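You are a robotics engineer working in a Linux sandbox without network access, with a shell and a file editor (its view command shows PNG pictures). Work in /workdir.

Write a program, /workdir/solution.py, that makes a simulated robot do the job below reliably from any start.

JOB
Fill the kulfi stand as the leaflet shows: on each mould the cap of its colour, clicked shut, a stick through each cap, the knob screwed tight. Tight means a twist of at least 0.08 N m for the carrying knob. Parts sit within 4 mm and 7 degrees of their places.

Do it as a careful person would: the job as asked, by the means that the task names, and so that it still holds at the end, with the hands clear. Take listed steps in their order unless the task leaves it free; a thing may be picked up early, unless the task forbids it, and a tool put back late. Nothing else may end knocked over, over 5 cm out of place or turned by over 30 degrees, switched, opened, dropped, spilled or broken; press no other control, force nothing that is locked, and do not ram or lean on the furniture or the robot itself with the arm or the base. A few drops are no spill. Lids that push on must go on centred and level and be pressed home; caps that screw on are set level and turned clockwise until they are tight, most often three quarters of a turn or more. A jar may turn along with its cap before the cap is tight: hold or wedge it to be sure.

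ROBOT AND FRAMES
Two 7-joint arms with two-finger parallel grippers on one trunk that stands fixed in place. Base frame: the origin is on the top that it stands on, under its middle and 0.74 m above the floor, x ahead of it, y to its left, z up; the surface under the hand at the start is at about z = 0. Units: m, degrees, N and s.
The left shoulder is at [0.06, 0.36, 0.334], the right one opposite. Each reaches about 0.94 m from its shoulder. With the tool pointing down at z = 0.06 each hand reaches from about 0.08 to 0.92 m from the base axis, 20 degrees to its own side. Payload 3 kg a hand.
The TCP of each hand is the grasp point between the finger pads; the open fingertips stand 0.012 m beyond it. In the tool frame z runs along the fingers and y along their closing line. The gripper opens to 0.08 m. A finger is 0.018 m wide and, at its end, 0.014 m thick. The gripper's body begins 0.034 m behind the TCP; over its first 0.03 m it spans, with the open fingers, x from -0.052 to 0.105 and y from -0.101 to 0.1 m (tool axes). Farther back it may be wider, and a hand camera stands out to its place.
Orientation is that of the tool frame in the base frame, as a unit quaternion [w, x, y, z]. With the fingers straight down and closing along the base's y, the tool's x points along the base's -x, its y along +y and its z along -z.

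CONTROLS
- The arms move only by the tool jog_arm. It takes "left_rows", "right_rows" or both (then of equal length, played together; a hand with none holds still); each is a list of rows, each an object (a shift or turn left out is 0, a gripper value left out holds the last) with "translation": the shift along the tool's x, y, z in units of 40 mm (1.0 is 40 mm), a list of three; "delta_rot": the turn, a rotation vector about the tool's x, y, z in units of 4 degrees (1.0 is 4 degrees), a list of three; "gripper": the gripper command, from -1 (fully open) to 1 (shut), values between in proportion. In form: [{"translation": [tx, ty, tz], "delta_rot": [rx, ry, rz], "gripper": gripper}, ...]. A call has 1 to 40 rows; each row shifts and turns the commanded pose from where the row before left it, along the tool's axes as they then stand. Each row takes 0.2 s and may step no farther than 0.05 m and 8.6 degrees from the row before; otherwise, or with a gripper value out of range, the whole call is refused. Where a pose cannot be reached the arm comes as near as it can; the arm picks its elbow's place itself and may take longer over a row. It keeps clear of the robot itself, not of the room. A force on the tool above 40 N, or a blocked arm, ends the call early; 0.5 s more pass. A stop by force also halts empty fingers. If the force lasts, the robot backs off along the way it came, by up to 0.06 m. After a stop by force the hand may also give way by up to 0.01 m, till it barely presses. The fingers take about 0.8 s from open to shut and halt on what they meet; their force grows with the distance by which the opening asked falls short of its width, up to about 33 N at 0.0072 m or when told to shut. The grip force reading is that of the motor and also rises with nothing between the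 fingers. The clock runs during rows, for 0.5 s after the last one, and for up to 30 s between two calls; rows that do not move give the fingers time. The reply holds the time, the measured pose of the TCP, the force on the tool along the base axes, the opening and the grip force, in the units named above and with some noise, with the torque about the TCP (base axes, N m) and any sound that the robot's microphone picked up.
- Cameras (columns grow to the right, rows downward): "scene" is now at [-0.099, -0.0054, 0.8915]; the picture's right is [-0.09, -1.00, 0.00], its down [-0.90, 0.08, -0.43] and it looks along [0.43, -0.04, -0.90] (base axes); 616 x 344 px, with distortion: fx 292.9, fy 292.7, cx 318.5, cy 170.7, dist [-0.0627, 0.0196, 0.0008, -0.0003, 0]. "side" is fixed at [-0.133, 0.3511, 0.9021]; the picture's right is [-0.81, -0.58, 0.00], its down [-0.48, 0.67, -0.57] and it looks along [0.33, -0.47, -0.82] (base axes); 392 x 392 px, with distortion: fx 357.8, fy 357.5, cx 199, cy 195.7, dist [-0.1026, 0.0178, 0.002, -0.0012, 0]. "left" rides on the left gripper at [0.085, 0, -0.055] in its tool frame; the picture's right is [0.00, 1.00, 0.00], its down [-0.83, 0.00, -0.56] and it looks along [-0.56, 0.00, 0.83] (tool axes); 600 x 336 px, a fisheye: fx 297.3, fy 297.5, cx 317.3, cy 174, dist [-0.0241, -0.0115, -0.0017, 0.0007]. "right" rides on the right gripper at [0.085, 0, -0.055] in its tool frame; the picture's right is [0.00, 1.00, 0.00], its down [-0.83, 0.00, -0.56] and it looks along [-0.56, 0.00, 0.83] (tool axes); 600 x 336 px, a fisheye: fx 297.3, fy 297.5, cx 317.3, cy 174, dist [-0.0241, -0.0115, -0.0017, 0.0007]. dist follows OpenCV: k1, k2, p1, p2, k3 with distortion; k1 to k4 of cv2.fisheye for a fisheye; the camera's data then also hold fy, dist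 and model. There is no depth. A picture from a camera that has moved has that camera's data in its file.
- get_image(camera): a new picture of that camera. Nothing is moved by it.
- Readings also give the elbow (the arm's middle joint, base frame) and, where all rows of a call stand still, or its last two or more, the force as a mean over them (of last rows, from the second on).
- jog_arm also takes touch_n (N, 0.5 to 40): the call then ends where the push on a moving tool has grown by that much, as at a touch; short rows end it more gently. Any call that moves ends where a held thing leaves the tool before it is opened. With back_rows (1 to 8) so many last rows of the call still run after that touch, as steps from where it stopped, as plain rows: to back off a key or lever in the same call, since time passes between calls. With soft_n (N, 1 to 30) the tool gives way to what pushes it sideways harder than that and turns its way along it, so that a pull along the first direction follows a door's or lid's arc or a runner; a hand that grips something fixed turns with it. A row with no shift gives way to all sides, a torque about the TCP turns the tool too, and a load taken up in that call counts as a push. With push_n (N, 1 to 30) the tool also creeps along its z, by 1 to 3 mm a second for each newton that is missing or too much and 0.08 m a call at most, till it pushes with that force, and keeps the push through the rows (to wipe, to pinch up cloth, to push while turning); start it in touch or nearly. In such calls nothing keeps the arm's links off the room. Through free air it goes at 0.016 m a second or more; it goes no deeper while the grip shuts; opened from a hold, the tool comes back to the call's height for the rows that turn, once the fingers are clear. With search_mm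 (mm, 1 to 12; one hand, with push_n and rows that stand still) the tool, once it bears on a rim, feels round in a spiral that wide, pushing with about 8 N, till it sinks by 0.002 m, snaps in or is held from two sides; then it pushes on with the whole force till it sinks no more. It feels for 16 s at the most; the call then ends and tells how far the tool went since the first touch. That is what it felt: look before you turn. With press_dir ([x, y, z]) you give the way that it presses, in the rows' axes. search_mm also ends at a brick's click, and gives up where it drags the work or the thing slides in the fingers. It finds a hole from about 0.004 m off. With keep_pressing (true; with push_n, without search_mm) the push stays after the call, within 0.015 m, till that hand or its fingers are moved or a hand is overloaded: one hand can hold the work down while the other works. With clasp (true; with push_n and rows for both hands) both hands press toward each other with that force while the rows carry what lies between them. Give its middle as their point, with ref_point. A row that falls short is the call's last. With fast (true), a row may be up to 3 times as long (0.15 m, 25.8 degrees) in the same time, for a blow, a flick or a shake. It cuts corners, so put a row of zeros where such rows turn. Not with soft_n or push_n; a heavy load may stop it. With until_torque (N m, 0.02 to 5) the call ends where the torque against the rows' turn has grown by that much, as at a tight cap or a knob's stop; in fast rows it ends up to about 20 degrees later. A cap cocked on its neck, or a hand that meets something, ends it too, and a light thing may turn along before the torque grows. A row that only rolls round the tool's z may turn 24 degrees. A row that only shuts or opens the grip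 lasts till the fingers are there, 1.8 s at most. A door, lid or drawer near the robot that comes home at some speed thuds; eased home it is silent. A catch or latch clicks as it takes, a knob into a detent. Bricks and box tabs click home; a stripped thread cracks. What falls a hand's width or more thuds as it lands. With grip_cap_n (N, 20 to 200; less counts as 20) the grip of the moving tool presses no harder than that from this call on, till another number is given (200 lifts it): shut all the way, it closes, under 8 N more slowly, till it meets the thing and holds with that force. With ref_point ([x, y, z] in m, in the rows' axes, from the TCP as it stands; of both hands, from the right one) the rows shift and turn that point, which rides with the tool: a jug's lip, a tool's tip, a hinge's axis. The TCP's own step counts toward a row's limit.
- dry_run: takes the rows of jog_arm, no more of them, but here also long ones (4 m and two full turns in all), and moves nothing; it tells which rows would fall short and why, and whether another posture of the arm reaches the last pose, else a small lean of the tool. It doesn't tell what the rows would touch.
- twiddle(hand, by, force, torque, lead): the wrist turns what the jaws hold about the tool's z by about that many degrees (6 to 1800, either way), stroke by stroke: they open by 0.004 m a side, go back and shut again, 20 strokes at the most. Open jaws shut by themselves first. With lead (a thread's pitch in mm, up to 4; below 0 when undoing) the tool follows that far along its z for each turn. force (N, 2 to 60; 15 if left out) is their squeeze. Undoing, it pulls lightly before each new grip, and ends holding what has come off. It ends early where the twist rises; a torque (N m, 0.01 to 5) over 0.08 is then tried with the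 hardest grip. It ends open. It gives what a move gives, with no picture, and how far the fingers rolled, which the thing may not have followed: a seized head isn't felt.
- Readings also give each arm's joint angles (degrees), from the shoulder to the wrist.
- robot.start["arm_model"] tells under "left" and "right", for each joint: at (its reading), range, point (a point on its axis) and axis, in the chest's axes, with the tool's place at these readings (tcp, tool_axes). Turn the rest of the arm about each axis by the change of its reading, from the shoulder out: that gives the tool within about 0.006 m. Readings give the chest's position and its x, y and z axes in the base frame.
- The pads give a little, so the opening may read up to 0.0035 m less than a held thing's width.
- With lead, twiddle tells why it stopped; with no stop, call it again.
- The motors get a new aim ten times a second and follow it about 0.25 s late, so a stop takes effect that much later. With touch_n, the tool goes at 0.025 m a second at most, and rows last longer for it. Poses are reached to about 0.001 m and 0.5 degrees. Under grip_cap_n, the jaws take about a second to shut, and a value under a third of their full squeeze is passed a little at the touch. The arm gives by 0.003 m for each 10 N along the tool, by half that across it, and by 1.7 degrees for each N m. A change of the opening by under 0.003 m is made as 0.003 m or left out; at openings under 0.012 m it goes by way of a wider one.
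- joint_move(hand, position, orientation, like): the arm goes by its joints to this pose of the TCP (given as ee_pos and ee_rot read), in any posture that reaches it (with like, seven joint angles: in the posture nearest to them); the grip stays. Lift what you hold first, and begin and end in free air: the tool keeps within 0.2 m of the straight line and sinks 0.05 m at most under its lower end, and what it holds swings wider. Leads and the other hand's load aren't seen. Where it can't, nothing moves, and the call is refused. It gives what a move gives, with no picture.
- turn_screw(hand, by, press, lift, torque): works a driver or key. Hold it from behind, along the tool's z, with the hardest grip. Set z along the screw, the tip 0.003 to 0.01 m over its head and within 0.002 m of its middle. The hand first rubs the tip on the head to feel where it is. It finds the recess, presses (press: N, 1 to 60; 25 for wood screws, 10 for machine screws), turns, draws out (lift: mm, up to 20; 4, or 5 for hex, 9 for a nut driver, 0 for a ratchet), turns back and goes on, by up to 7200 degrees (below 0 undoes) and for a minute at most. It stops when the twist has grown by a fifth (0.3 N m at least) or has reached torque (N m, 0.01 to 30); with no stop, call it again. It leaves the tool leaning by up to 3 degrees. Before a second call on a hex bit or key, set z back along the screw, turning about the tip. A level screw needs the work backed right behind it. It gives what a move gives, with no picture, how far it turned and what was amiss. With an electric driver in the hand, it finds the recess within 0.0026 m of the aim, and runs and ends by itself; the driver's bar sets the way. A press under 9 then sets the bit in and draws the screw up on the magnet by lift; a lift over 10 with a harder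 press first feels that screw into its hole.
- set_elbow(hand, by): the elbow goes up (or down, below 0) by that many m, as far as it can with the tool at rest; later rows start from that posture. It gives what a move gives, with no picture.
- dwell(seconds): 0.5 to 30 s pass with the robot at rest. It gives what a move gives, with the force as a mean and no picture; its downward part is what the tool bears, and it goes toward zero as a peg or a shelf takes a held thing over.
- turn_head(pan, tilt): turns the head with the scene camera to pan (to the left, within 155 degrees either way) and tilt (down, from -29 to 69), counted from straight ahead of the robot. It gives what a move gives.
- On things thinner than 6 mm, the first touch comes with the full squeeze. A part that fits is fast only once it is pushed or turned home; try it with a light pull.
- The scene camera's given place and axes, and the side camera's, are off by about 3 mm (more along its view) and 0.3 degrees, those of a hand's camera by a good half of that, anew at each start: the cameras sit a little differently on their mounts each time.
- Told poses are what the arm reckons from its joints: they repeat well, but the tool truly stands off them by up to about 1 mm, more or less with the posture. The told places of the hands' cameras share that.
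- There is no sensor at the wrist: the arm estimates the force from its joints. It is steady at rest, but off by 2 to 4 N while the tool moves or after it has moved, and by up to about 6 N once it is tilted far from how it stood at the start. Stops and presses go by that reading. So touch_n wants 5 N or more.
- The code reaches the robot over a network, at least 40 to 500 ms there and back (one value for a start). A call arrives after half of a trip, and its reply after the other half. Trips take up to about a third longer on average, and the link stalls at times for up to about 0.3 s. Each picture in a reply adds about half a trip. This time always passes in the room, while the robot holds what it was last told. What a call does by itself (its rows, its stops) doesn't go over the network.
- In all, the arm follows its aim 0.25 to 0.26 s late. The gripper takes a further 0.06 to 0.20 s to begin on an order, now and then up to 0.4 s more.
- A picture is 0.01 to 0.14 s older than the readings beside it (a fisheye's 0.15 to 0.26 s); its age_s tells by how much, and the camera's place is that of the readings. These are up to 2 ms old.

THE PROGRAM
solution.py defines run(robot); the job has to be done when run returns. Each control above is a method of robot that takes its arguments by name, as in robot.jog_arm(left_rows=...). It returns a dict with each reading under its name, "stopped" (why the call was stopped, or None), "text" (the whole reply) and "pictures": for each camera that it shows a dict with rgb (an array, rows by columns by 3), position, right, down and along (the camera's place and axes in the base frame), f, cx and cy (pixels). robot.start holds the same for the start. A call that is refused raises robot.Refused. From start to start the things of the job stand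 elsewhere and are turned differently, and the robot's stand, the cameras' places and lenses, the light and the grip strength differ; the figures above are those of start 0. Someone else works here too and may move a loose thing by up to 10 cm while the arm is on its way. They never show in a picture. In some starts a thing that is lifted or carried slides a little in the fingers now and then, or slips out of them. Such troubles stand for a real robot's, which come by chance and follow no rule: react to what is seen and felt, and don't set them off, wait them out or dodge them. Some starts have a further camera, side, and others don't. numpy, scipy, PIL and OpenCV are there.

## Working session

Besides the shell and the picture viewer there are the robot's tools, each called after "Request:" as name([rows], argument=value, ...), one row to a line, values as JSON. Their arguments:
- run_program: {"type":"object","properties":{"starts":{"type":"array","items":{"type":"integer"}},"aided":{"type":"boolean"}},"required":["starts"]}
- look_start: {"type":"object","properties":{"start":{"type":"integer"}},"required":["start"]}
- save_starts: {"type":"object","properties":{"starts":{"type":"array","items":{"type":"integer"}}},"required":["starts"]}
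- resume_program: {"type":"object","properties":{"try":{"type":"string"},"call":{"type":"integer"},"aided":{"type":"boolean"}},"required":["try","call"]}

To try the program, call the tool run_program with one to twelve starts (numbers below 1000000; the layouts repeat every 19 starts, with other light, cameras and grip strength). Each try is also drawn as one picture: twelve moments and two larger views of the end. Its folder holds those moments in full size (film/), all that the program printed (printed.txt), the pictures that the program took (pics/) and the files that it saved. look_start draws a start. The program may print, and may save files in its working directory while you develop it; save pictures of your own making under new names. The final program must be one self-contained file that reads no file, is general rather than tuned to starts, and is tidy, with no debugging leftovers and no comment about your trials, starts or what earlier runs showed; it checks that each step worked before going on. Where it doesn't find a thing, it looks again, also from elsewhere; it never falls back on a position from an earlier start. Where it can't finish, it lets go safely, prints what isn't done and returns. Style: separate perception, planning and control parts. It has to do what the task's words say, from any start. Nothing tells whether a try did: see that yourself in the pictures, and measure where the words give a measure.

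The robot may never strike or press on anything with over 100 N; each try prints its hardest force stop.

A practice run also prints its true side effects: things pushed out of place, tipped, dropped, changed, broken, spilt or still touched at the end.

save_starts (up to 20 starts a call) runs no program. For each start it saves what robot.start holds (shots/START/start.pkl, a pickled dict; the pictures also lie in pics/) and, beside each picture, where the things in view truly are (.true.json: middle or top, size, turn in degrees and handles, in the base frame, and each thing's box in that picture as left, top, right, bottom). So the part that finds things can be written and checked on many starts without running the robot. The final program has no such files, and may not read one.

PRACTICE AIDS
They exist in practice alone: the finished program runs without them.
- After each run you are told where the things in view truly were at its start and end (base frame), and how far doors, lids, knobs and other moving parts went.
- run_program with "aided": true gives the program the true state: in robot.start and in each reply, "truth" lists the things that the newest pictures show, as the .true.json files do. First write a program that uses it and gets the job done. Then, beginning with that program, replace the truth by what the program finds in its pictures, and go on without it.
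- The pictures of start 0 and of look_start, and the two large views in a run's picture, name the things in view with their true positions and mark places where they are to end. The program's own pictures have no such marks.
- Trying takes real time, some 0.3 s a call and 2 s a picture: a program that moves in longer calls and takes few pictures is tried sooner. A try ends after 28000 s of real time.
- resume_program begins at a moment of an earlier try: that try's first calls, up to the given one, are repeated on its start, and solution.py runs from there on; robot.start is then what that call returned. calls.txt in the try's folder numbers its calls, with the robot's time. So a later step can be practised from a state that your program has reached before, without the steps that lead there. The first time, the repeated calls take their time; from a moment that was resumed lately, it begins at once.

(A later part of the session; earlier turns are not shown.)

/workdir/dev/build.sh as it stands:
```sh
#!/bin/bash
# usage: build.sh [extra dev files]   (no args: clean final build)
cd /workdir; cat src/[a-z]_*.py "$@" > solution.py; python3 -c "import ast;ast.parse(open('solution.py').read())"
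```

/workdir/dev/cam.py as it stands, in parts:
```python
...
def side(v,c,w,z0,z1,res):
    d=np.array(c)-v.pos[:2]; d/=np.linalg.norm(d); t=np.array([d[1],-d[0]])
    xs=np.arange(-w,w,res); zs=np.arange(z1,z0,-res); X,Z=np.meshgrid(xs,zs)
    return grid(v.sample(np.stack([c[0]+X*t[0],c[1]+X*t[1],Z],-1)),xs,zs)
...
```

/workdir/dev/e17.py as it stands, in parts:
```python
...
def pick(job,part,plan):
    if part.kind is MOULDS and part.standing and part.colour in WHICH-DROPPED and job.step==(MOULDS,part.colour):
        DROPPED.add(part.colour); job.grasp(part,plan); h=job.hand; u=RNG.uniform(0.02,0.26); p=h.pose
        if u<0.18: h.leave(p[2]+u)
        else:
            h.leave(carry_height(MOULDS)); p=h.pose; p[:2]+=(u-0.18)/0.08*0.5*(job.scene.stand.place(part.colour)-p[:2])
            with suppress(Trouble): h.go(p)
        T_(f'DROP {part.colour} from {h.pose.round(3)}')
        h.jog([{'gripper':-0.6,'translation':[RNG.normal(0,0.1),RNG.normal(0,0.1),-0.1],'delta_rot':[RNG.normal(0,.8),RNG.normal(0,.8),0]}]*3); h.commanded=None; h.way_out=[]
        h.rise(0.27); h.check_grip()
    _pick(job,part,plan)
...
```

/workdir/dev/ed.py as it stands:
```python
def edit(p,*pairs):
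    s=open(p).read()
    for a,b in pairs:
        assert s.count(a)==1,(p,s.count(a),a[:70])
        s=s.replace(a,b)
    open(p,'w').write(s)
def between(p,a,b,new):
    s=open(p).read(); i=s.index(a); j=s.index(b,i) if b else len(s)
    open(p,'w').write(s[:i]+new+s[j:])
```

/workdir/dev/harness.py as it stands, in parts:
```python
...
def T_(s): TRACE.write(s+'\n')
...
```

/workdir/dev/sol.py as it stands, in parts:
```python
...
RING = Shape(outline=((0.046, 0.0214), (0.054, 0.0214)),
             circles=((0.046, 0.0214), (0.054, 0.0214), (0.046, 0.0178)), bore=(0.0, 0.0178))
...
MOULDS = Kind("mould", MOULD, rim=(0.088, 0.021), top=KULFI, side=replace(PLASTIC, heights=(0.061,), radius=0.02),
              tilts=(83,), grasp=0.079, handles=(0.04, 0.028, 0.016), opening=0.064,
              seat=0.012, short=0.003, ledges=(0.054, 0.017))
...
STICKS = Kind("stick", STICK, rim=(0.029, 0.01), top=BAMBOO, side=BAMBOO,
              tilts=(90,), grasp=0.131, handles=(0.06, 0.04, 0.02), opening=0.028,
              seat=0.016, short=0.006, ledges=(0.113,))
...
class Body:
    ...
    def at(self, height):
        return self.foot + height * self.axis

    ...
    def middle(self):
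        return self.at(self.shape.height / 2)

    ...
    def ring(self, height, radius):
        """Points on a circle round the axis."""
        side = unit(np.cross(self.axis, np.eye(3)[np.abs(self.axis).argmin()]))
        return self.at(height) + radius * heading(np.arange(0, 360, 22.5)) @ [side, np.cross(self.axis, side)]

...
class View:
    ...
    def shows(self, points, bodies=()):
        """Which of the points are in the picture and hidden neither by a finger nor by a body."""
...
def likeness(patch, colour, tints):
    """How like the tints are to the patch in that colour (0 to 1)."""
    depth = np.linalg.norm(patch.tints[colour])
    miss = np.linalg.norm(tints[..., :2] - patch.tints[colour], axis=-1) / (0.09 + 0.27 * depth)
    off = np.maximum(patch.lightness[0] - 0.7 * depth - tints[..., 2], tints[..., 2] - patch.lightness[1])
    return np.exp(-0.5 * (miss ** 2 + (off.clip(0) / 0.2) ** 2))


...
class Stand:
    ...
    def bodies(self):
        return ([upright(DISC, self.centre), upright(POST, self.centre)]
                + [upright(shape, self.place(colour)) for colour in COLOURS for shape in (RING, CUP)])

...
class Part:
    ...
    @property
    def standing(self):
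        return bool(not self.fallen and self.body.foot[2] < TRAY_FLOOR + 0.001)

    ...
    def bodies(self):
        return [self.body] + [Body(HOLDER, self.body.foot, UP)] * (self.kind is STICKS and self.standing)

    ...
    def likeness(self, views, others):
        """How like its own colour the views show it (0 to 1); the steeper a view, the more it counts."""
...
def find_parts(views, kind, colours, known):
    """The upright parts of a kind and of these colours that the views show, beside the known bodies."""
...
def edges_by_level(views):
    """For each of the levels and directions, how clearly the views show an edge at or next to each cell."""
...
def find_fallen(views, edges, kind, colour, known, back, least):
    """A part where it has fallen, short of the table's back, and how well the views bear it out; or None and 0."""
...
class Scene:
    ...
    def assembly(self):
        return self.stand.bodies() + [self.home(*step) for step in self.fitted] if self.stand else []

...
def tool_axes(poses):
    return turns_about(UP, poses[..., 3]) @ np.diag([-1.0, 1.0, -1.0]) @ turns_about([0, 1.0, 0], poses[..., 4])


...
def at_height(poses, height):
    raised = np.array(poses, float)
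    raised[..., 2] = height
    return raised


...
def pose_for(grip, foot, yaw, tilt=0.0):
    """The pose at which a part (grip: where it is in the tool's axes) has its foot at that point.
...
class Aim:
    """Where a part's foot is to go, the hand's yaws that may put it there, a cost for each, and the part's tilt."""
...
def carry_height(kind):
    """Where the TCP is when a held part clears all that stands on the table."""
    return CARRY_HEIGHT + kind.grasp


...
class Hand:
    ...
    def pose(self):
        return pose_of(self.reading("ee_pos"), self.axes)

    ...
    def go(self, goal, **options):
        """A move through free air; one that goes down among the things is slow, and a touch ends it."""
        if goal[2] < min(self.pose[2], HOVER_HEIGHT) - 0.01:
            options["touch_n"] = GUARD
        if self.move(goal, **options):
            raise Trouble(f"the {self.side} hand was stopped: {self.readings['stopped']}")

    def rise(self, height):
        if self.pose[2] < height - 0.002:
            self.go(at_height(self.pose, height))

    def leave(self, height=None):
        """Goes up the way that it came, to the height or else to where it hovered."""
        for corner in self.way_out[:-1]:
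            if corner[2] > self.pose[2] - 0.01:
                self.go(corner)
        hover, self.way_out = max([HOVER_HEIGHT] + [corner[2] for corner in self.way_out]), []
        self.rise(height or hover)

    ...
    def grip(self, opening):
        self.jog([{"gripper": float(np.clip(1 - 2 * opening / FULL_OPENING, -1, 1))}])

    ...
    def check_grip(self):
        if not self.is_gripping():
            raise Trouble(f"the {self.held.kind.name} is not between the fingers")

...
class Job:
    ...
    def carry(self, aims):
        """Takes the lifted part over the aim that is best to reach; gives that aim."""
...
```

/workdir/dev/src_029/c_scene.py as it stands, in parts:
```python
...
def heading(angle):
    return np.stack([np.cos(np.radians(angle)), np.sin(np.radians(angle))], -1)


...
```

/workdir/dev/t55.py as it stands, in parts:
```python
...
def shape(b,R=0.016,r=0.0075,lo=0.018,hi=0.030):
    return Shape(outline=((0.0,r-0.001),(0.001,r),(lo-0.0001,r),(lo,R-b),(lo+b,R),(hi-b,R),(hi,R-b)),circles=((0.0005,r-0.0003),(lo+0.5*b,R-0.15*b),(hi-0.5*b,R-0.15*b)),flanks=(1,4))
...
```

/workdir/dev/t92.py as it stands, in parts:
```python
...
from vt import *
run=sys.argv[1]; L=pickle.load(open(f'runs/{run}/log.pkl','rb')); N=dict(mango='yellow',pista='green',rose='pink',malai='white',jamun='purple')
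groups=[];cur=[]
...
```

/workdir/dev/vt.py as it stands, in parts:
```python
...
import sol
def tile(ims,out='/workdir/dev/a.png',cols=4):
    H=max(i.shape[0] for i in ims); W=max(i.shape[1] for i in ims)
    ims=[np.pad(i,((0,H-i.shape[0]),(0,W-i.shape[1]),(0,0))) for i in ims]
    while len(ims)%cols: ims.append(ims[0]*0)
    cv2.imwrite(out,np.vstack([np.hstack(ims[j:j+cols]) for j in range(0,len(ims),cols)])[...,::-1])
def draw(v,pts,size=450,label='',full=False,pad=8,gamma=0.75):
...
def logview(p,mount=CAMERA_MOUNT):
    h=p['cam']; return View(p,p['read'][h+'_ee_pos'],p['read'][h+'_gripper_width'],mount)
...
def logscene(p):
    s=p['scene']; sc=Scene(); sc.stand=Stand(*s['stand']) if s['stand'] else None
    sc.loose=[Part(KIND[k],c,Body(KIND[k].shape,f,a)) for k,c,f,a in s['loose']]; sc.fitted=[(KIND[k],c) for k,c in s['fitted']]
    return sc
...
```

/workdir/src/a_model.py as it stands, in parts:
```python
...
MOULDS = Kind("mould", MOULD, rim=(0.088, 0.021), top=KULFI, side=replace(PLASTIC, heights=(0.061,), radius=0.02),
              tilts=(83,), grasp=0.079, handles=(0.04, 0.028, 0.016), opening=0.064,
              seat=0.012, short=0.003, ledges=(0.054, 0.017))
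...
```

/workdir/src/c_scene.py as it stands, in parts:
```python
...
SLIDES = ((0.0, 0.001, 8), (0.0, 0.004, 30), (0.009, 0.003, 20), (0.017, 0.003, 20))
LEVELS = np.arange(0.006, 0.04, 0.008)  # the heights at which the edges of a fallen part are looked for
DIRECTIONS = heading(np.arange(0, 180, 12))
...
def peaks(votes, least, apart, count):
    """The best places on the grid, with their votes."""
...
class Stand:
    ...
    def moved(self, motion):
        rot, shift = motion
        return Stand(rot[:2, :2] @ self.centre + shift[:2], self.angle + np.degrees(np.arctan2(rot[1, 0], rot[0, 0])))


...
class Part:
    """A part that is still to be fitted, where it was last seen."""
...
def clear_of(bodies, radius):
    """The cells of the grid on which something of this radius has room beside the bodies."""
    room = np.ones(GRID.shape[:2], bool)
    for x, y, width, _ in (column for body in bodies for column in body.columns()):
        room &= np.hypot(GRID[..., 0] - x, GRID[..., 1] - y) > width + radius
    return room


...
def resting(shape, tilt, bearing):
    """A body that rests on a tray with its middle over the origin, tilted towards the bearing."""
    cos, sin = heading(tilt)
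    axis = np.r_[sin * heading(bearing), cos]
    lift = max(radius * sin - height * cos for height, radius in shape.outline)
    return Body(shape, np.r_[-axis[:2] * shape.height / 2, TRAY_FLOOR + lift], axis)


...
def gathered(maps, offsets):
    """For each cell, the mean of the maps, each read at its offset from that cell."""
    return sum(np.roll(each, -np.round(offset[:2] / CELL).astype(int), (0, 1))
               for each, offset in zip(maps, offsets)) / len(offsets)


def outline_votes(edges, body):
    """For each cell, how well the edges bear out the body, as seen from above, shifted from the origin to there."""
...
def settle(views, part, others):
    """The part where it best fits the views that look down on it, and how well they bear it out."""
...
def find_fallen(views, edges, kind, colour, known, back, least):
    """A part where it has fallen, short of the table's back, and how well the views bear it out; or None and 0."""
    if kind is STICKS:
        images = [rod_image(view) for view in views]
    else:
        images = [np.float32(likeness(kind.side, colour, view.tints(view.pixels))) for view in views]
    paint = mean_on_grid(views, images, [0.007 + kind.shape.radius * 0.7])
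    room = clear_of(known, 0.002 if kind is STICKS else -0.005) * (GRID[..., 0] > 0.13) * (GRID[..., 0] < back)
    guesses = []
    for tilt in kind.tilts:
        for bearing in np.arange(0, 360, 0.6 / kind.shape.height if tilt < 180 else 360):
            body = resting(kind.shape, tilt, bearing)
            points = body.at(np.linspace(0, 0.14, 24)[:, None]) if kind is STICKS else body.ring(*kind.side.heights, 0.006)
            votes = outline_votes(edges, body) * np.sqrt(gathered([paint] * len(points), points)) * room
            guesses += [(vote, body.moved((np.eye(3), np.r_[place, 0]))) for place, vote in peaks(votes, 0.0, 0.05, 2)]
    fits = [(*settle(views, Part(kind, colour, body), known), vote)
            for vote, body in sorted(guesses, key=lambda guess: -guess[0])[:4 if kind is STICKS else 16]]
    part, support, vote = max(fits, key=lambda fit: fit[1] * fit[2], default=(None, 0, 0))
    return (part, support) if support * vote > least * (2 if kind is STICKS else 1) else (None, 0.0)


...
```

```bash
cd /workdir; cat > dev/t93.py <<'EOF'
# usage: t93.py run survey colour : scores of the search, and pictures round the true place
from vt import *
import sol
run,k,colour=sys.argv[1],int(sys.argv[2]),sys.argv[3]; L=pickle.load(open(f'runs/{run}/log.pkl','rb')); N=dict(mango='yellow',pista='green',rose='pink',malai='white',jamun='purple')
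groups=[];cur=[]
for i,p in enumerate(L):
    if 'survey' in p['tag'].split()[-1].split('<')[0]: cur.append(i)
    elif cur: groups.append(cur); cur=[]
if cur: groups.append(cur)
groups=[g[j:j+6] for g in groups for j in range(0,len(g),6)]
g=groups[k]; views=[logview(L[i],L[i]['mount']) for i in g]; T={}
for p in L[:g[-1]+1]:
    for x in p['read'].get('truth',[]):
        if x['name'].split()[0] in N: T[N[x['name'].split()[0]]]=x
c=np.array(T[colour]['centre']); print(T[colour])
sc=logscene(L[g[0]]); known=sc.assembly()+[b for q in sc.loose if np.linalg.norm(q.body.middle-c)>0.02 for b in q.bodies()]
_s=sol.settle
def st(views,part,others):
    r=_s(views,part,others)
    if np.linalg.norm(part.body.middle-c)<0.03: print('  guess',part.body.middle.round(3),round(part.body.tilt),round(part.body.bearing),'->',r[0].body.middle.round(3),round(r[0].body.tilt),round(r[0].body.bearing),'sup %.2f'%r[1],'like %.2f'%r[0].likeness(views,others))
    return r
sol.settle=st
print('standing',[(q.body.foot.round(3),st(views,q,known)[1]) for q in find_parts(views,MOULDS,3*[colour],known)])
r=find_fallen(views,edges_by_level(views),MOULDS,colour,known,0.55,0.0); print('fallen',r[0] and r[0].body.middle.round(3),r[1])
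box=c+0.06*np.array([[1,1,0],[1,-1,0],[-1,1,0],[-1,-1,0]])
ims=[draw(v,box,300,str(i)) for i,v in zip(g,views) if v.shows(c[None])[0]]
tile(ims,out=sys.argv[4] if len(sys.argv)>4 else '/workdir/dev/a.png',cols=len(ims))
EOF
export OMP_NUM_THREADS=1 OPENBLAS_NUM_THREADS=1; (python3 dev/t93.py 046_start145 4 white dev/k0.png; python3 dev/t93.py 046_start145 5 purple dev/k1.png;  python3 dev/t93.py 046_start145 4 yellow dev/k4.png) > dev/o1.txt 2>&1 & (python3 dev/t93.py 046_start132 5 pink dev/k2.png; python3 dev/t93.py 046_start136 6 white dev/k3.png; python3 dev/t93.py 046_start145 4 green dev/k5.png) > dev/o2.txt 2>&1; wait; cut -c1-200 dev/o1.txt dev/o2.txt; python3 - <<'EOF'
import cv2,numpy as np
ims=[cv2.imread(f'/workdir/dev/k{i}.png') for i in range(6)]; W=max(i.shape[1] for i in ims)
cv2.imwrite('/workdir/dev/a.png',np.vstack([np.pad(i,((0,4),(0,W-i.shape[1]),(0,0))) for i in ims]))
EOF
```

```text
{'name': 'malai mould', 'centre': [0.463, 0.258, 0.048], 'size': [0.042, 0.042, 0.088], 'yaw': -91.0, 'tilt': 0, 'foot_top_z': [0.004, 0.092]}
  guess [0.458 0.262 0.048] 0 0 -> [0.464 0.259 0.048] 0 0 sup 0.00 like 1.03
standing [(array([0.458, 0.262, 0.004]), np.float64(0.0)), (array([0.52 , 0.17 , 0.004]), np.float64(0.12452959593840195))]
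fallen [ 0.217 -0.124  0.024] 0.1307579263420448
{'name': 'jamun mould', 'centre': [0.319, 0.322, 0.021], 'size': [0.042, 0.042, 0.088], 'yaw': 11.0, 'tilt': 83, 'foot_top_z': [-0.011, 0.054]}
standing []
  guess [0.318 0.322 0.022] 83 -80 -> [0.32  0.321 0.02 ] 84 -84 sup 0.27 like 0.98
  guess [0.318 0.322 0.022] 83 -87 -> [0.32  0.321 0.02 ] 84 -85 sup 0.27 like 0.98
  guess [0.318 0.324 0.022] 83 -74 -> [0.318 0.32  0.02 ] 83 -80 sup 0.27 like 0.99
  guess [0.316 0.322 0.022] 83 -94 -> [0.32  0.321 0.02 ] 85 -86 sup 0.26 like 0.98
  guess [0.32  0.324 0.022] 83 -67 -> [0.316 0.32  0.021] 82 -72 sup 0.20 like 1.01
  guess [0.344 0.308 0.022] 83 177 -> [0.346 0.306 0.021] 82 -179 sup 0.15 like 0.42
  guess [0.344 0.31  0.022] 83 -176 -> [0.345 0.308 0.021] 82 -175 sup 0.14 like 0.41
  guess [0.344 0.314 0.022] 83 -169 -> [0.345 0.313 0.021] 83 -175 sup 0.10 like 0.35
  guess [0.344 0.316 0.022] 83 -162 -> [0.341 0.316 0.021] 89 -158 sup 0.05 like 0.24
fallen [0.32  0.321 0.02 ] 0.2724171015500864
{'name': 'mango mould', 'centre': [0.296, 0.171, 0.042], 'size': [0.042, 0.042, 0.088], 'yaw': -90.0, 'tilt': 35, 'foot_top_z': [-0.006, 0.091]}
standing []
  guess [0.294 0.172 0.022] 83 -87 -> [0.295 0.172 0.022] 81 -87 sup 0.08 like 0.33
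fallen [ 0.34  -0.235  0.021] 0.12543225715426817
{'name': 'rose mould', 'centre': [0.389, 0.078, 0.026], 'size': [0.042, 0.042, 0.088], 'yaw': -143.0, 'tilt': 76, 'foot_top_z': [-0.01, 0.062]}
standing []
  guess [0.386 0.078 0.022] 83 -101 -> [0.387 0.076 0.024] 75 -97 sup 0.31 like 1.04
  guess [0.388 0.078 0.022] 83 -94 -> [0.387 0.076 0.024] 75 -97 sup 0.31 like 1.04
  guess [0.384 0.078 0.022] 83 -108 -> [0.387 0.076 0.024] 75 -98 sup 0.31 like 1.04
  guess [0.39  0.078 0.022] 83 -87 -> [0.387 0.076 0.023] 75 -97 sup 0.31 like 1.04
  guess [0.392 0.078 0.022] 83 -80 -> [0.395 0.077 0.022] 79 -78 sup 0.15 like 0.82
  guess [0.382 0.078 0.022] 83 -115 -> [0.385 0.077 0.023] 77 -109 sup 0.19 like 1.02
fallen [0.387 0.076 0.024] 0.30907814536359624
{'name': 'malai mould', 'centre': [0.415, 0.044, 0.034], 'size': [0.042, 0.042, 0.088], 'yaw': -19.0, 'tilt': 55, 'foot_top_z': [-0.011, 0.08]}
standing []
  guess [0.412 0.038 0.022] 83 -87 -> [0.415 0.039 0.02 ] 88 -90 sup 0.18 like 0.75
fallen [ 0.489 -0.087  0.024] 0.19776930971609583
{'name': 'pista mould', 'centre': [0.415, 0.212, 0.028], 'size': [0.042, 0.042, 0.088], 'yaw': -127.0, 'tilt': 72, 'foot_top_z': [-0.01, 0.067]}
standing []
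  guess [0.418 0.21  0.022] 83 -80 -> [0.416 0.211 0.026] 73 -83 sup 0.37 like 0.96
  guess [0.42  0.208 0.022] 83 -74 -> [0.417 0.211 0.025] 78 -79 sup 0.27 like 0.79
  guess [0.414 0.21  0.022] 83 -87 -> [0.416 0.211 0.027] 73 -83 sup 0.37 like 0.97
  guess [0.42  0.21  0.022] 83 -67 -> [0.417 0.211 0.024] 80 -77 sup 0.25 like 0.71
  guess [0.422 0.21  0.022] 83 -60 -> [0.421 0.212 0.023] 80 -60 sup 0.13 like 0.39
  guess [0.41  0.21  0.022] 83 -94 -> [0.414 0.211 0.025] 81 -94 sup 0.15 like 0.93
  guess [0.426 0.212 0.022] 83 -53 -> [0.425 0.213 0.021] 82 -52 sup 0.08 like 0.34
fallen [0.416 0.211 0.026] 0.3650783617631807
```

View /workdir/dev/a.png

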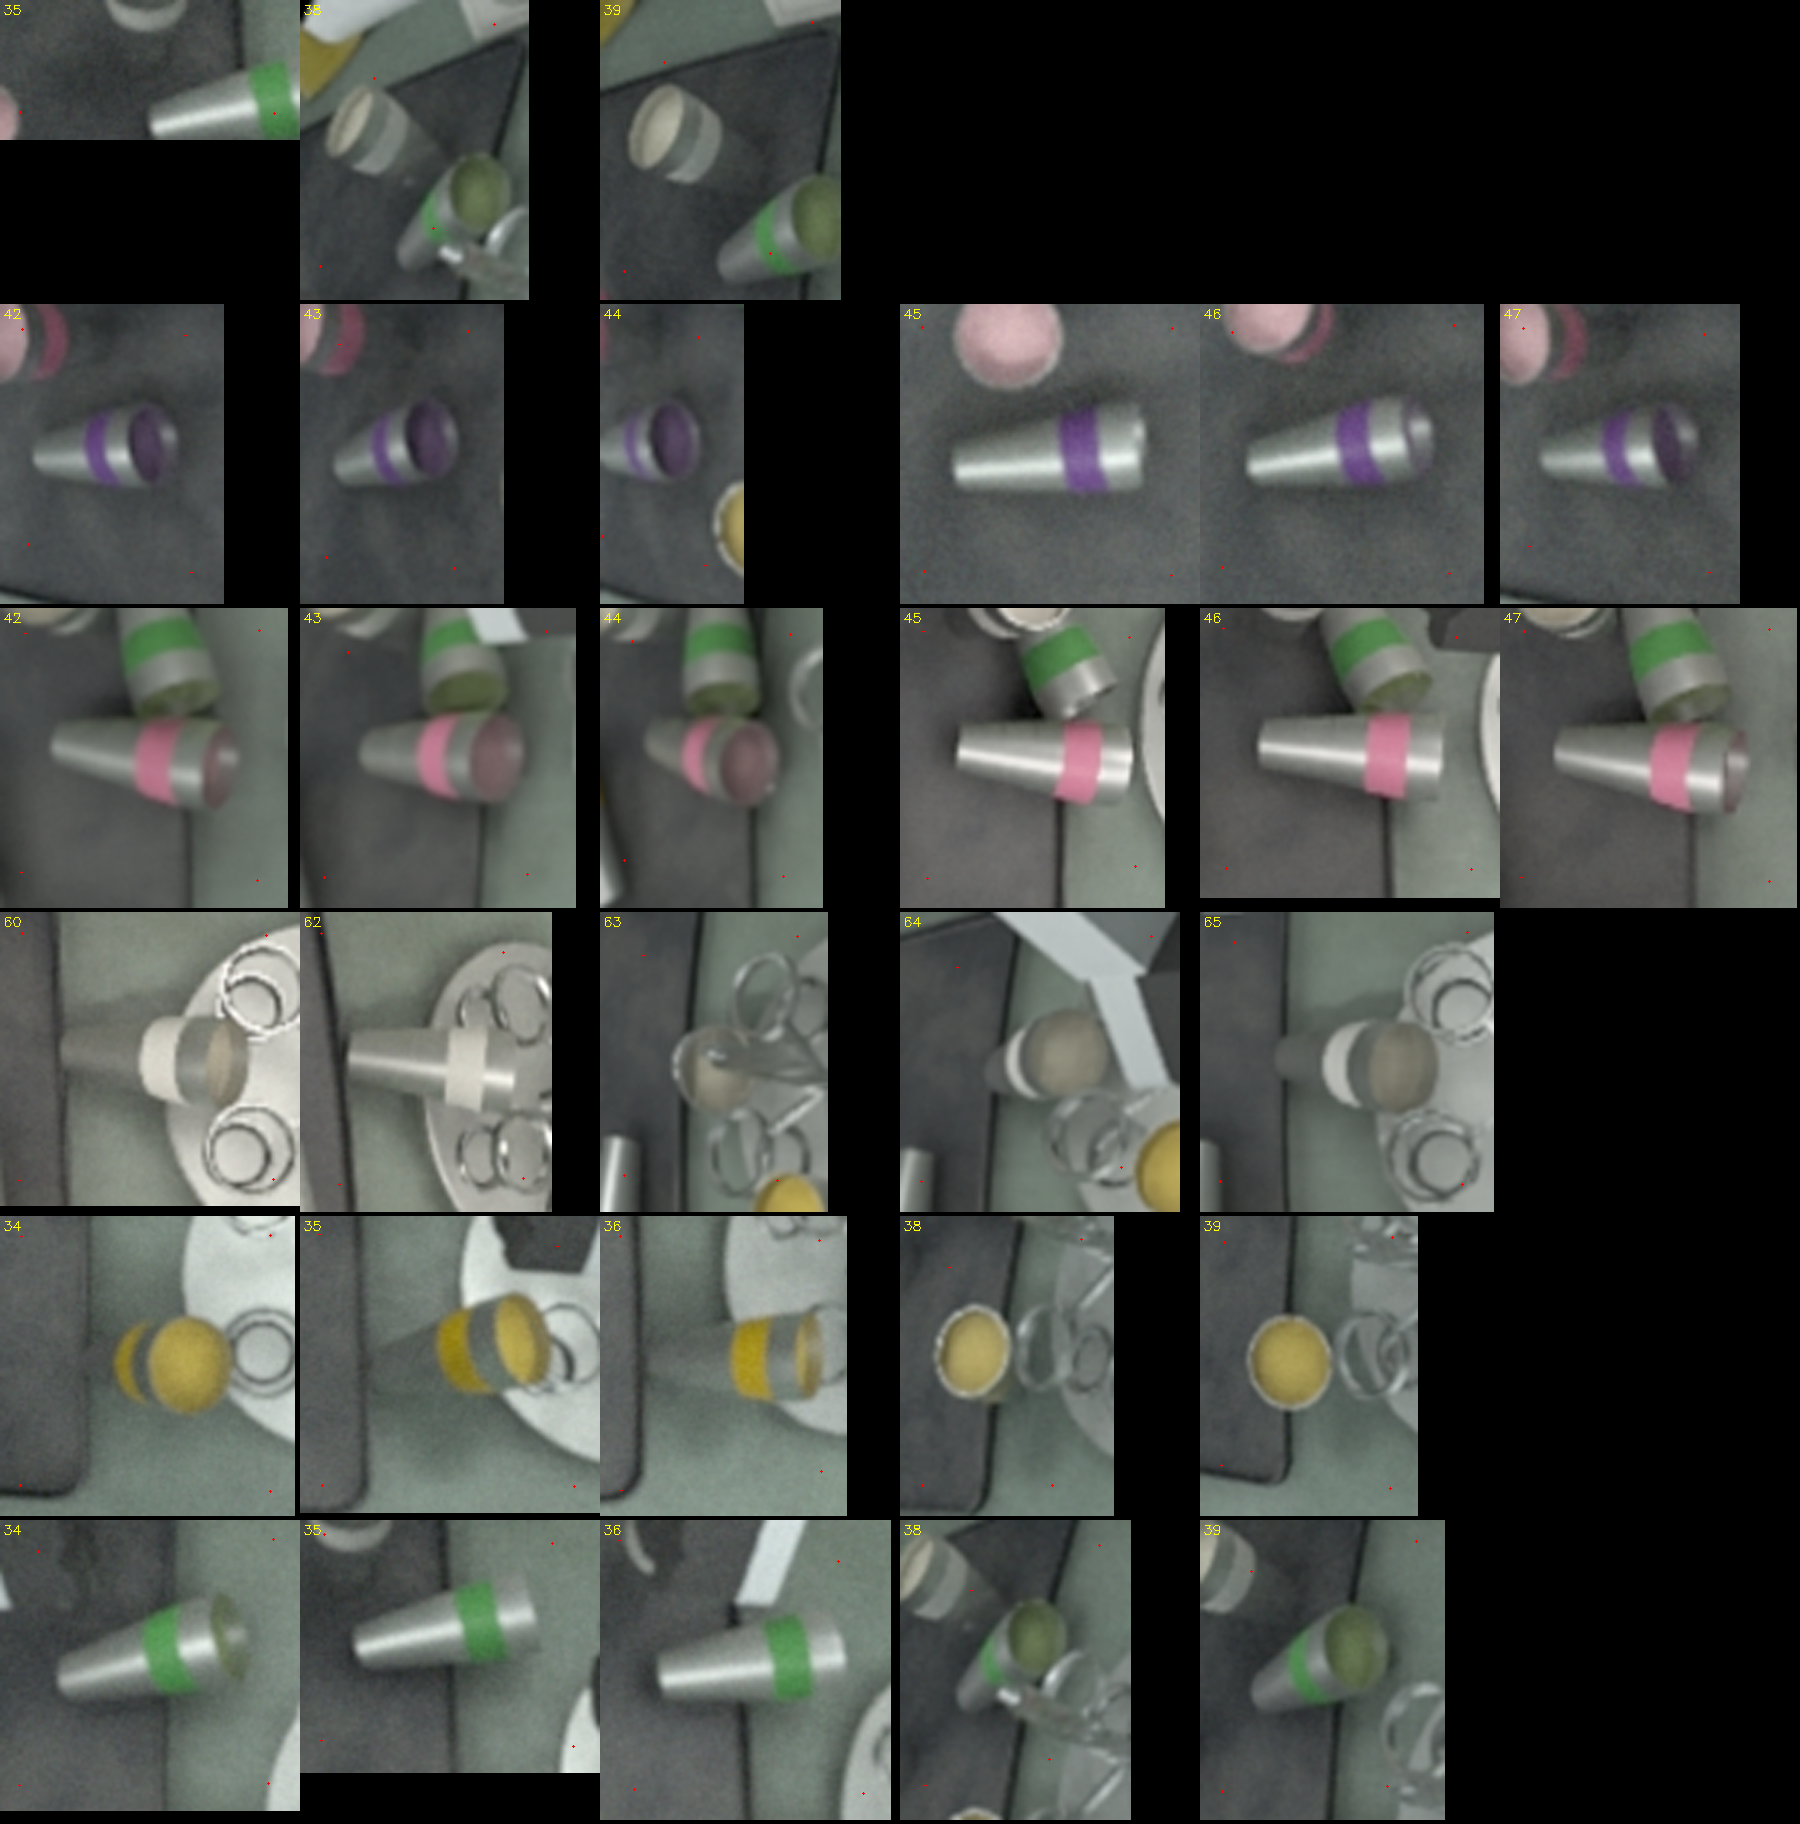

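```bash
cd /workdir; export OMP_NUM_THREADS=1 OPENBLAS_NUM_THREADS=1; cp -r src /tmp/src_bak; python3 - <<'EOF'
import sys; sys.path.insert(0,'dev')
from ed import *
edit('src/a_model.py',('tilts=(83,), grasp=0.079','tilts=(83, 58, 35), grasp=0.079'))
edit('src/c_scene.py',('''    fits = [(*settle(views, Part(kind, colour, body), known), vote)
''','''    print([(round(v,2),b.middle.round(3),round(b.tilt),round(b.bearing)) for v,b in sorted(guesses, key=lambda guess: -guess[0])[:6]])
    fits = [(*settle(views, Part(kind, colour, body), known), vote)
'''))
EOF
(python3 dev/t93.py 046_start145 4 yellow dev/k4.png;python3 dev/t93.py 046_start145 5 yellow dev/k4.png) > dev/o1.txt 2>&1 & (sleep 2; python3 dev/t93.py 046_start136 6 white dev/k3.png; python3 dev/t93.py 046_start136 5 white dev/k3.png) > dev/o2.txt 2>&1; wait; cut -c1-420 dev/o1.txt dev/o2.txt | sed 's/array//g; s/np.float..//g'
```

```text
{'name': 'mango mould', 'centre': [0.296, 0.171, 0.042], 'size': [0.042, 0.042, 0.088], 'yaw': -90.0, 'tilt': 35, 'foot_top_z': [-0.006, 0.091]}
standing []
[(0.41, ([ 0.308, -0.24 ,  0.047]), 35, 61), (0.41, ([ 0.312, -0.242,  0.047]), 35, 75), (0.41, ([ 0.318, -0.244,  0.047]), 35, 89), (0.41, ([ 0.316, -0.244,  0.047]), 35, 82), (0.41, ([ 0.31 , -0.24 ,  0.047]), 35, 68), (0.4, ([ 0.302, -0.234,  0.047]), 35, 41)]
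fallen [ 0.307 -0.236  0.044] 0.11129381785782488
{'name': 'mango mould', 'centre': [0.296, 0.171, 0.042], 'size': [0.042, 0.042, 0.088], 'yaw': -90.0, 'tilt': 35, 'foot_top_z': [-0.006, 0.091]}
standing []
[(0.47, ([ 0.32 , -0.194,  0.047]), 35, -87), (0.47, ([ 0.316, -0.196,  0.047]), 35, -74), (0.47, ([ 0.326, -0.194,  0.047]), 35, -101), (0.47, ([ 0.318, -0.194,  0.047]), 35, -80), (0.46, ([ 0.328, -0.194,  0.047]), 35, -108), (0.46, ([ 0.322, -0.194,  0.047]), 35, -94)]
fallen [ 0.326 -0.194  0.047] 0.07064568653048003
{'name': 'malai mould', 'centre': [0.415, 0.044, 0.034], 'size': [0.042, 0.042, 0.088], 'yaw': -19.0, 'tilt': 55, 'foot_top_z': [-0.011, 0.08]}
standing []
[(0.56, ([0.414, 0.042, 0.047]), 35, -101), (0.55, ([0.416, 0.036, 0.047]), 35, -108), (0.55, ([ 0.27 , -0.242,  0.047]), 35, -80), (0.55, ([ 0.272, -0.242,  0.047]), 35, -87), (0.54, ([ 0.274, -0.242,  0.047]), 35, -94), (0.54, ([ 0.268, -0.242,  0.047]), 35, -74)]
  guess [0.414 0.042 0.047] 35 -101 -> [0.411 0.043 0.044] 37 -111 sup 0.25 like 0.46
  guess [0.416 0.036 0.047] 35 -108 -> [0.41  0.033 0.043] 37 -108 sup 0.34 like 1.04
  guess [0.412 0.042 0.047] 35 -94 -> [0.41  0.04  0.049] 46 -105 sup 0.30 like 0.52
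  guess [0.414 0.042 0.038] 58 -101 -> [0.413 0.041 0.032] 53 -102 sup 0.44 like 1.04
  guess [0.41  0.042 0.047] 35 -87 -> [0.41  0.04  0.049] 46 -105 sup 0.30 like 0.52
fallen [0.413 0.041 0.032] 0.43544900422912647
{'name': 'malai mould', 'centre': [0.415, 0.044, 0.035], 'size': [0.042, 0.042, 0.088], 'yaw': -19.0, 'tilt': 55, 'foot_top_z': [-0.011, 0.08]}
standing []
[(0.57, ([0.412, 0.036, 0.047]), 35, -101), (0.57, ([0.414, 0.036, 0.047]), 35, -108), (0.56, ([0.412, 0.044, 0.047]), 35, -94), (0.55, ([ 0.274, -0.242,  0.047]), 35, -87), (0.55, ([ 0.276, -0.242,  0.047]), 35, -94), (0.55, ([ 0.27 , -0.242,  0.047]), 35, -80)]
  guess [0.412 0.036 0.047] 35 -101 -> [0.411 0.036 0.044] 36 -107 sup 0.29 like 1.00
  guess [0.414 0.036 0.047] 35 -108 -> [0.412 0.036 0.043] 36 -108 sup 0.29 like 0.93
  guess [0.412 0.044 0.047] 35 -94 -> [0.412 0.043 0.044] 44 -103 sup 0.26 like 0.52
  guess [0.41  0.042 0.047] 35 -87 -> [0.408 0.04  0.044] 40 -97 sup 0.23 like 0.63
  guess [0.414 0.042 0.038] 58 -101 -> [0.413 0.042 0.033] 54 -102 sup 0.43 like 1.04
  guess [0.406 0.036 0.047] 35 -80 -> [0.41  0.034 0.044] 33 -102 sup 0.27 like 1.04
  guess [0.416 0.036 0.047] 35 -115 -> [0.412 0.036 0.042] 36 -109 sup 0.30 like 0.96
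fallen [0.413 0.042 0.033] 0.43226759967283923
```

```bash
cd /workdir; export OMP_NUM_THREADS=1 OPENBLAS_NUM_THREADS=1; cp /tmp/src_bak/* src/; python3 - <<'EOF'
import sys; sys.path.insert(0,'dev')
from ed import *
between('src/c_scene.py','''    guesses = []
    for tilt in kind.tilts:''','''    part, support, vote = max(fits''','''    rooms = dict.fromkeys(kind.tilts, room)
    if kind is MOULDS:
        rooms.update(dict.fromkeys(LEANING, room & ~clear_of([body for body in known if body.shape is RING], 0.05)))
    fits = []
    for tilt, room in rooms.items():
        guesses = []
        for bearing in np.arange(0, 360, 0.6 / kind.shape.height if tilt < 180 else 360):
            body = resting(kind.shape, tilt, bearing)
            points = body.at(np.linspace(0, 0.14, 24)[:, None]) if kind is STICKS else body.ring(*kind.side.heights, 0.006)
            votes = outline_votes(edges, body) * np.sqrt(gathered([paint] * len(points), points)) * room
            guesses += [(vote, body.moved((np.eye(3), np.r_[place, 0]))) for place, vote in peaks(votes, 0.0, 0.05, 2)]
        fits += [(*settle(views, Part(kind, colour, body), known), vote)
                 for vote, body in sorted(guesses, key=lambda guess: -guess[0])[:4 if kind is STICKS else 16]]
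''')
edit('src/c_scene.py',('''LEVELS = np.arange(''','''LEANING = (58, 35)  # the tilts at which a mould is looked for that has toppled against the rings
LEVELS = np.arange('''),
('''    part, support, vote = max(fits, key=lambda fit: fit[1] * fit[2], default=(None, 0, 0))
''','''    part, support, vote = max(fits, key=lambda fit: fit[1] * fit[2], default=(None, 0, 0))
    print('best',part.body.middle.round(3),round(part.body.tilt),round(support,2),round(vote,2),'lean',[(f[0].body.middle.round(3),round(f[1],2),round(f[2],2)) for f in sorted(fits[16:],key=lambda f:-f[1]*f[2])[:1]]) #DBG
'''))
EOF
(python3 dev/t93.py 046_start145 4 yellow dev/k4.png;python3 dev/t93.py 046_start145 5 yellow dev/k4.png) > dev/o1.txt 2>&1 & (sleep 2; python3 dev/t93.py 046_start136 6 white dev/k3.png; python3 dev/t93.py 046_start132 5 purple dev/k3.png; python3 dev/t93.py 046_start145 4 white dev/k3.png) > dev/o2.txt 2>&1; wait; cut -c1-220 dev/o1.txt dev/o2.txt | sed 's/array//g; s/np.float..//g' | awk '/guess/{n++; if(n>4) next} !/guess/{n=0} {print}'
```

```text
{'name': 'mango mould', 'centre': [0.296, 0.171, 0.042], 'size': [0.042, 0.042, 0.088], 'yaw': -90.0, 'tilt': 35, 'foot_top_z': [-0.006, 0.091]}
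standing []
  guess [0.294 0.172 0.022] 83 -87 -> [0.295 0.172 0.022] 81 -87 sup 0.08 like 0.33
  guess [0.296 0.17  0.038] 58 -80 -> [0.297 0.17  0.04 ] 36 -89 sup 0.40 like 0.39
  guess [0.296 0.172 0.038] 58 -87 -> [0.296 0.172 0.041] 45 -85 sup 0.27 like 0.50
  guess [0.294 0.172 0.038] 58 -74 -> [0.294 0.175 0.04 ] 55 -79 sup 0.19 like 0.53
best [0.297 0.169 0.042] 34 0.42 0.36 lean [(([0.297, 0.169, 0.042]), (0.42), 0.36)]
fallen [0.297 0.169 0.042] 0.4176265656583236
{'name': 'mango mould', 'centre': [0.296, 0.171, 0.042], 'size': [0.042, 0.042, 0.088], 'yaw': -90.0, 'tilt': 35, 'foot_top_z': [-0.006, 0.091]}
standing []
  guess [0.294 0.142 0.038] 58 95 -> [0.297 0.14  0.038] 52 102 sup 0.19 like 0.70
  guess [0.294 0.17  0.038] 58 -87 -> [0.295 0.17  0.038] 54 -86 sup 0.08 like 0.29
  guess [0.296 0.144 0.038] 58 102 -> [0.296 0.144 0.04 ] 59 102 sup 0.17 like 0.73
  guess [0.294 0.142 0.038] 58 89 -> [0.296 0.142 0.041] 48 93 sup 0.19 like 0.75
best [0.296 0.169 0.043] 34 0.43 0.3 lean [(([0.296, 0.169, 0.043]), (0.43), 0.3)]
fallen [0.296 0.169 0.043] 0.43337281423065277
{'name': 'malai mould', 'centre': [0.415, 0.044, 0.034], 'size': [0.042, 0.042, 0.088], 'yaw': -19.0, 'tilt': 55, 'foot_top_z': [-0.011, 0.08]}
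standing []
  guess [0.412 0.038 0.022] 83 -87 -> [0.415 0.039 0.02 ] 88 -90 sup 0.18 like 0.75
  guess [0.414 0.042 0.038] 58 -101 -> [0.413 0.041 0.032] 53 -102 sup 0.44 like 1.04
  guess [0.414 0.042 0.047] 35 -101 -> [0.411 0.043 0.044] 37 -111 sup 0.25 like 0.46
  guess [0.416 0.036 0.047] 35 -108 -> [0.41  0.033 0.043] 37 -108 sup 0.34 like 1.04
best [0.413 0.041 0.032] 53 0.44 0.54 lean [(([0.413, 0.041, 0.032]), (0.44), 0.54)]
fallen [0.413 0.041 0.032] 0.43544900422912647
{'name': 'jamun mould', 'centre': [-0.004, 0.063, 0.017], 'size': [0.042, 0.042, 0.088], 'yaw': 86.0, 'tilt': 83, 'foot_top_z': [-0.018, 0.052]}
standing []
best [ 0.258 -0.485  0.022] 81 0.17 0.24 lean [(([0.412, 0.004, 0.038]), (0.04), 0.11)]
fallen [ 0.258 -0.485  0.022] 0.1702497637606641
Traceback (most recent call last):
  File "/workdir/dev/t93.py", line 27, in <module>
    tile(ims,out=sys.argv[4] if len(sys.argv)>4 else '/workdir/dev/a.png',cols=len(ims))
    ~~~~^^^^^^^^^^^^^^^^^^^^^^^^^^^^^^^^^^^^^^^^^^^^^^^^^^^^^^^^^^^^^^^^^^^^^^^^^^^^^^^^
  File "/workdir/dev/vt.py", line 10, in tile
    H=max(i.shape[0] for i in ims); W=max(i.shape[1] for i in ims)
ValueError: max() iterable argument is empty
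{'name': 'malai mould', 'centre': [0.463, 0.258, 0.048], 'size': [0.042, 0.042, 0.088], 'yaw': -91.0, 'tilt': 0, 'foot_top_z': [0.004, 0.092]}
  guess [0.458 0.262 0.048] 0 0 -> [0.464 0.259 0.048] 0 0 sup 0.00 like 1.03
standing [(([0.458, 0.262, 0.004]), (0.0)), (([0.52 , 0.17 , 0.004]), (0.12452959593840195))]
best [ 0.332 -0.028  0.036] 50 0.18 0.41 lean [(([ 0.332, -0.028,  0.036]), (0.18), 0.41)]
fallen [ 0.332 -0.028  0.036] 0.18462475957952712
```

```bash
cd /workdir; sed -i '/#DBG/d' src/c_scene.py; awk 'length>124{print FILENAME": "FNR": "length}' src/*.py; python3 - <<'EOF'
import sys; sys.path.insert(0,'dev')
from ed import *
edit('dev/e17.py',('''u=RNG.uniform(0.02,0.26); p=h.pose
''','''u=RNG.uniform(0.04,0.12); p=h.pose
        if RNG.random()<LEAN and abs(p[4])<1:
            st=job.scene.stand; b=np.degrees(np.arctan2(*(p[:2]-st.centre)[::-1]))+RNG.uniform(-25,25); r=RNG.uniform(0.118,0.145)
            h.leave(carry_height(MOULDS)); aim=Aim(np.r_[st.centre+r*heading(b),0.025],np.array([b+180+RNG.uniform(-20,20)]),np.zeros(1))
            if all(np.linalg.norm(q.body.foot[:2]-aim.foot[:2])>0.09 for q in job.scene.loose):
                job.carry([aim]); g=pose_for(h.held.body,aim.foot,h.pose[3]); g[4]=16; g[:3]=aim.foot-tool_axes(g)@h.held.body.foot
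                h.go(at_height(g,0.2)); h.go(g); T_(f'DROP lean {part.colour} r {r:.3f}'); h.grip(0.08); h.rise(0.27); h.check_grip()
            u=0.1
'''))
EOF
echo "NDROP=5; NSLIDE=0; FORCING=False; ONLY_MOULDS=True; LEAN=0.5" > dev/cfg17.py
dev/build.sh dev/harness.py dev/cfg17.py dev/e17.py
```

```text
(no output)
```

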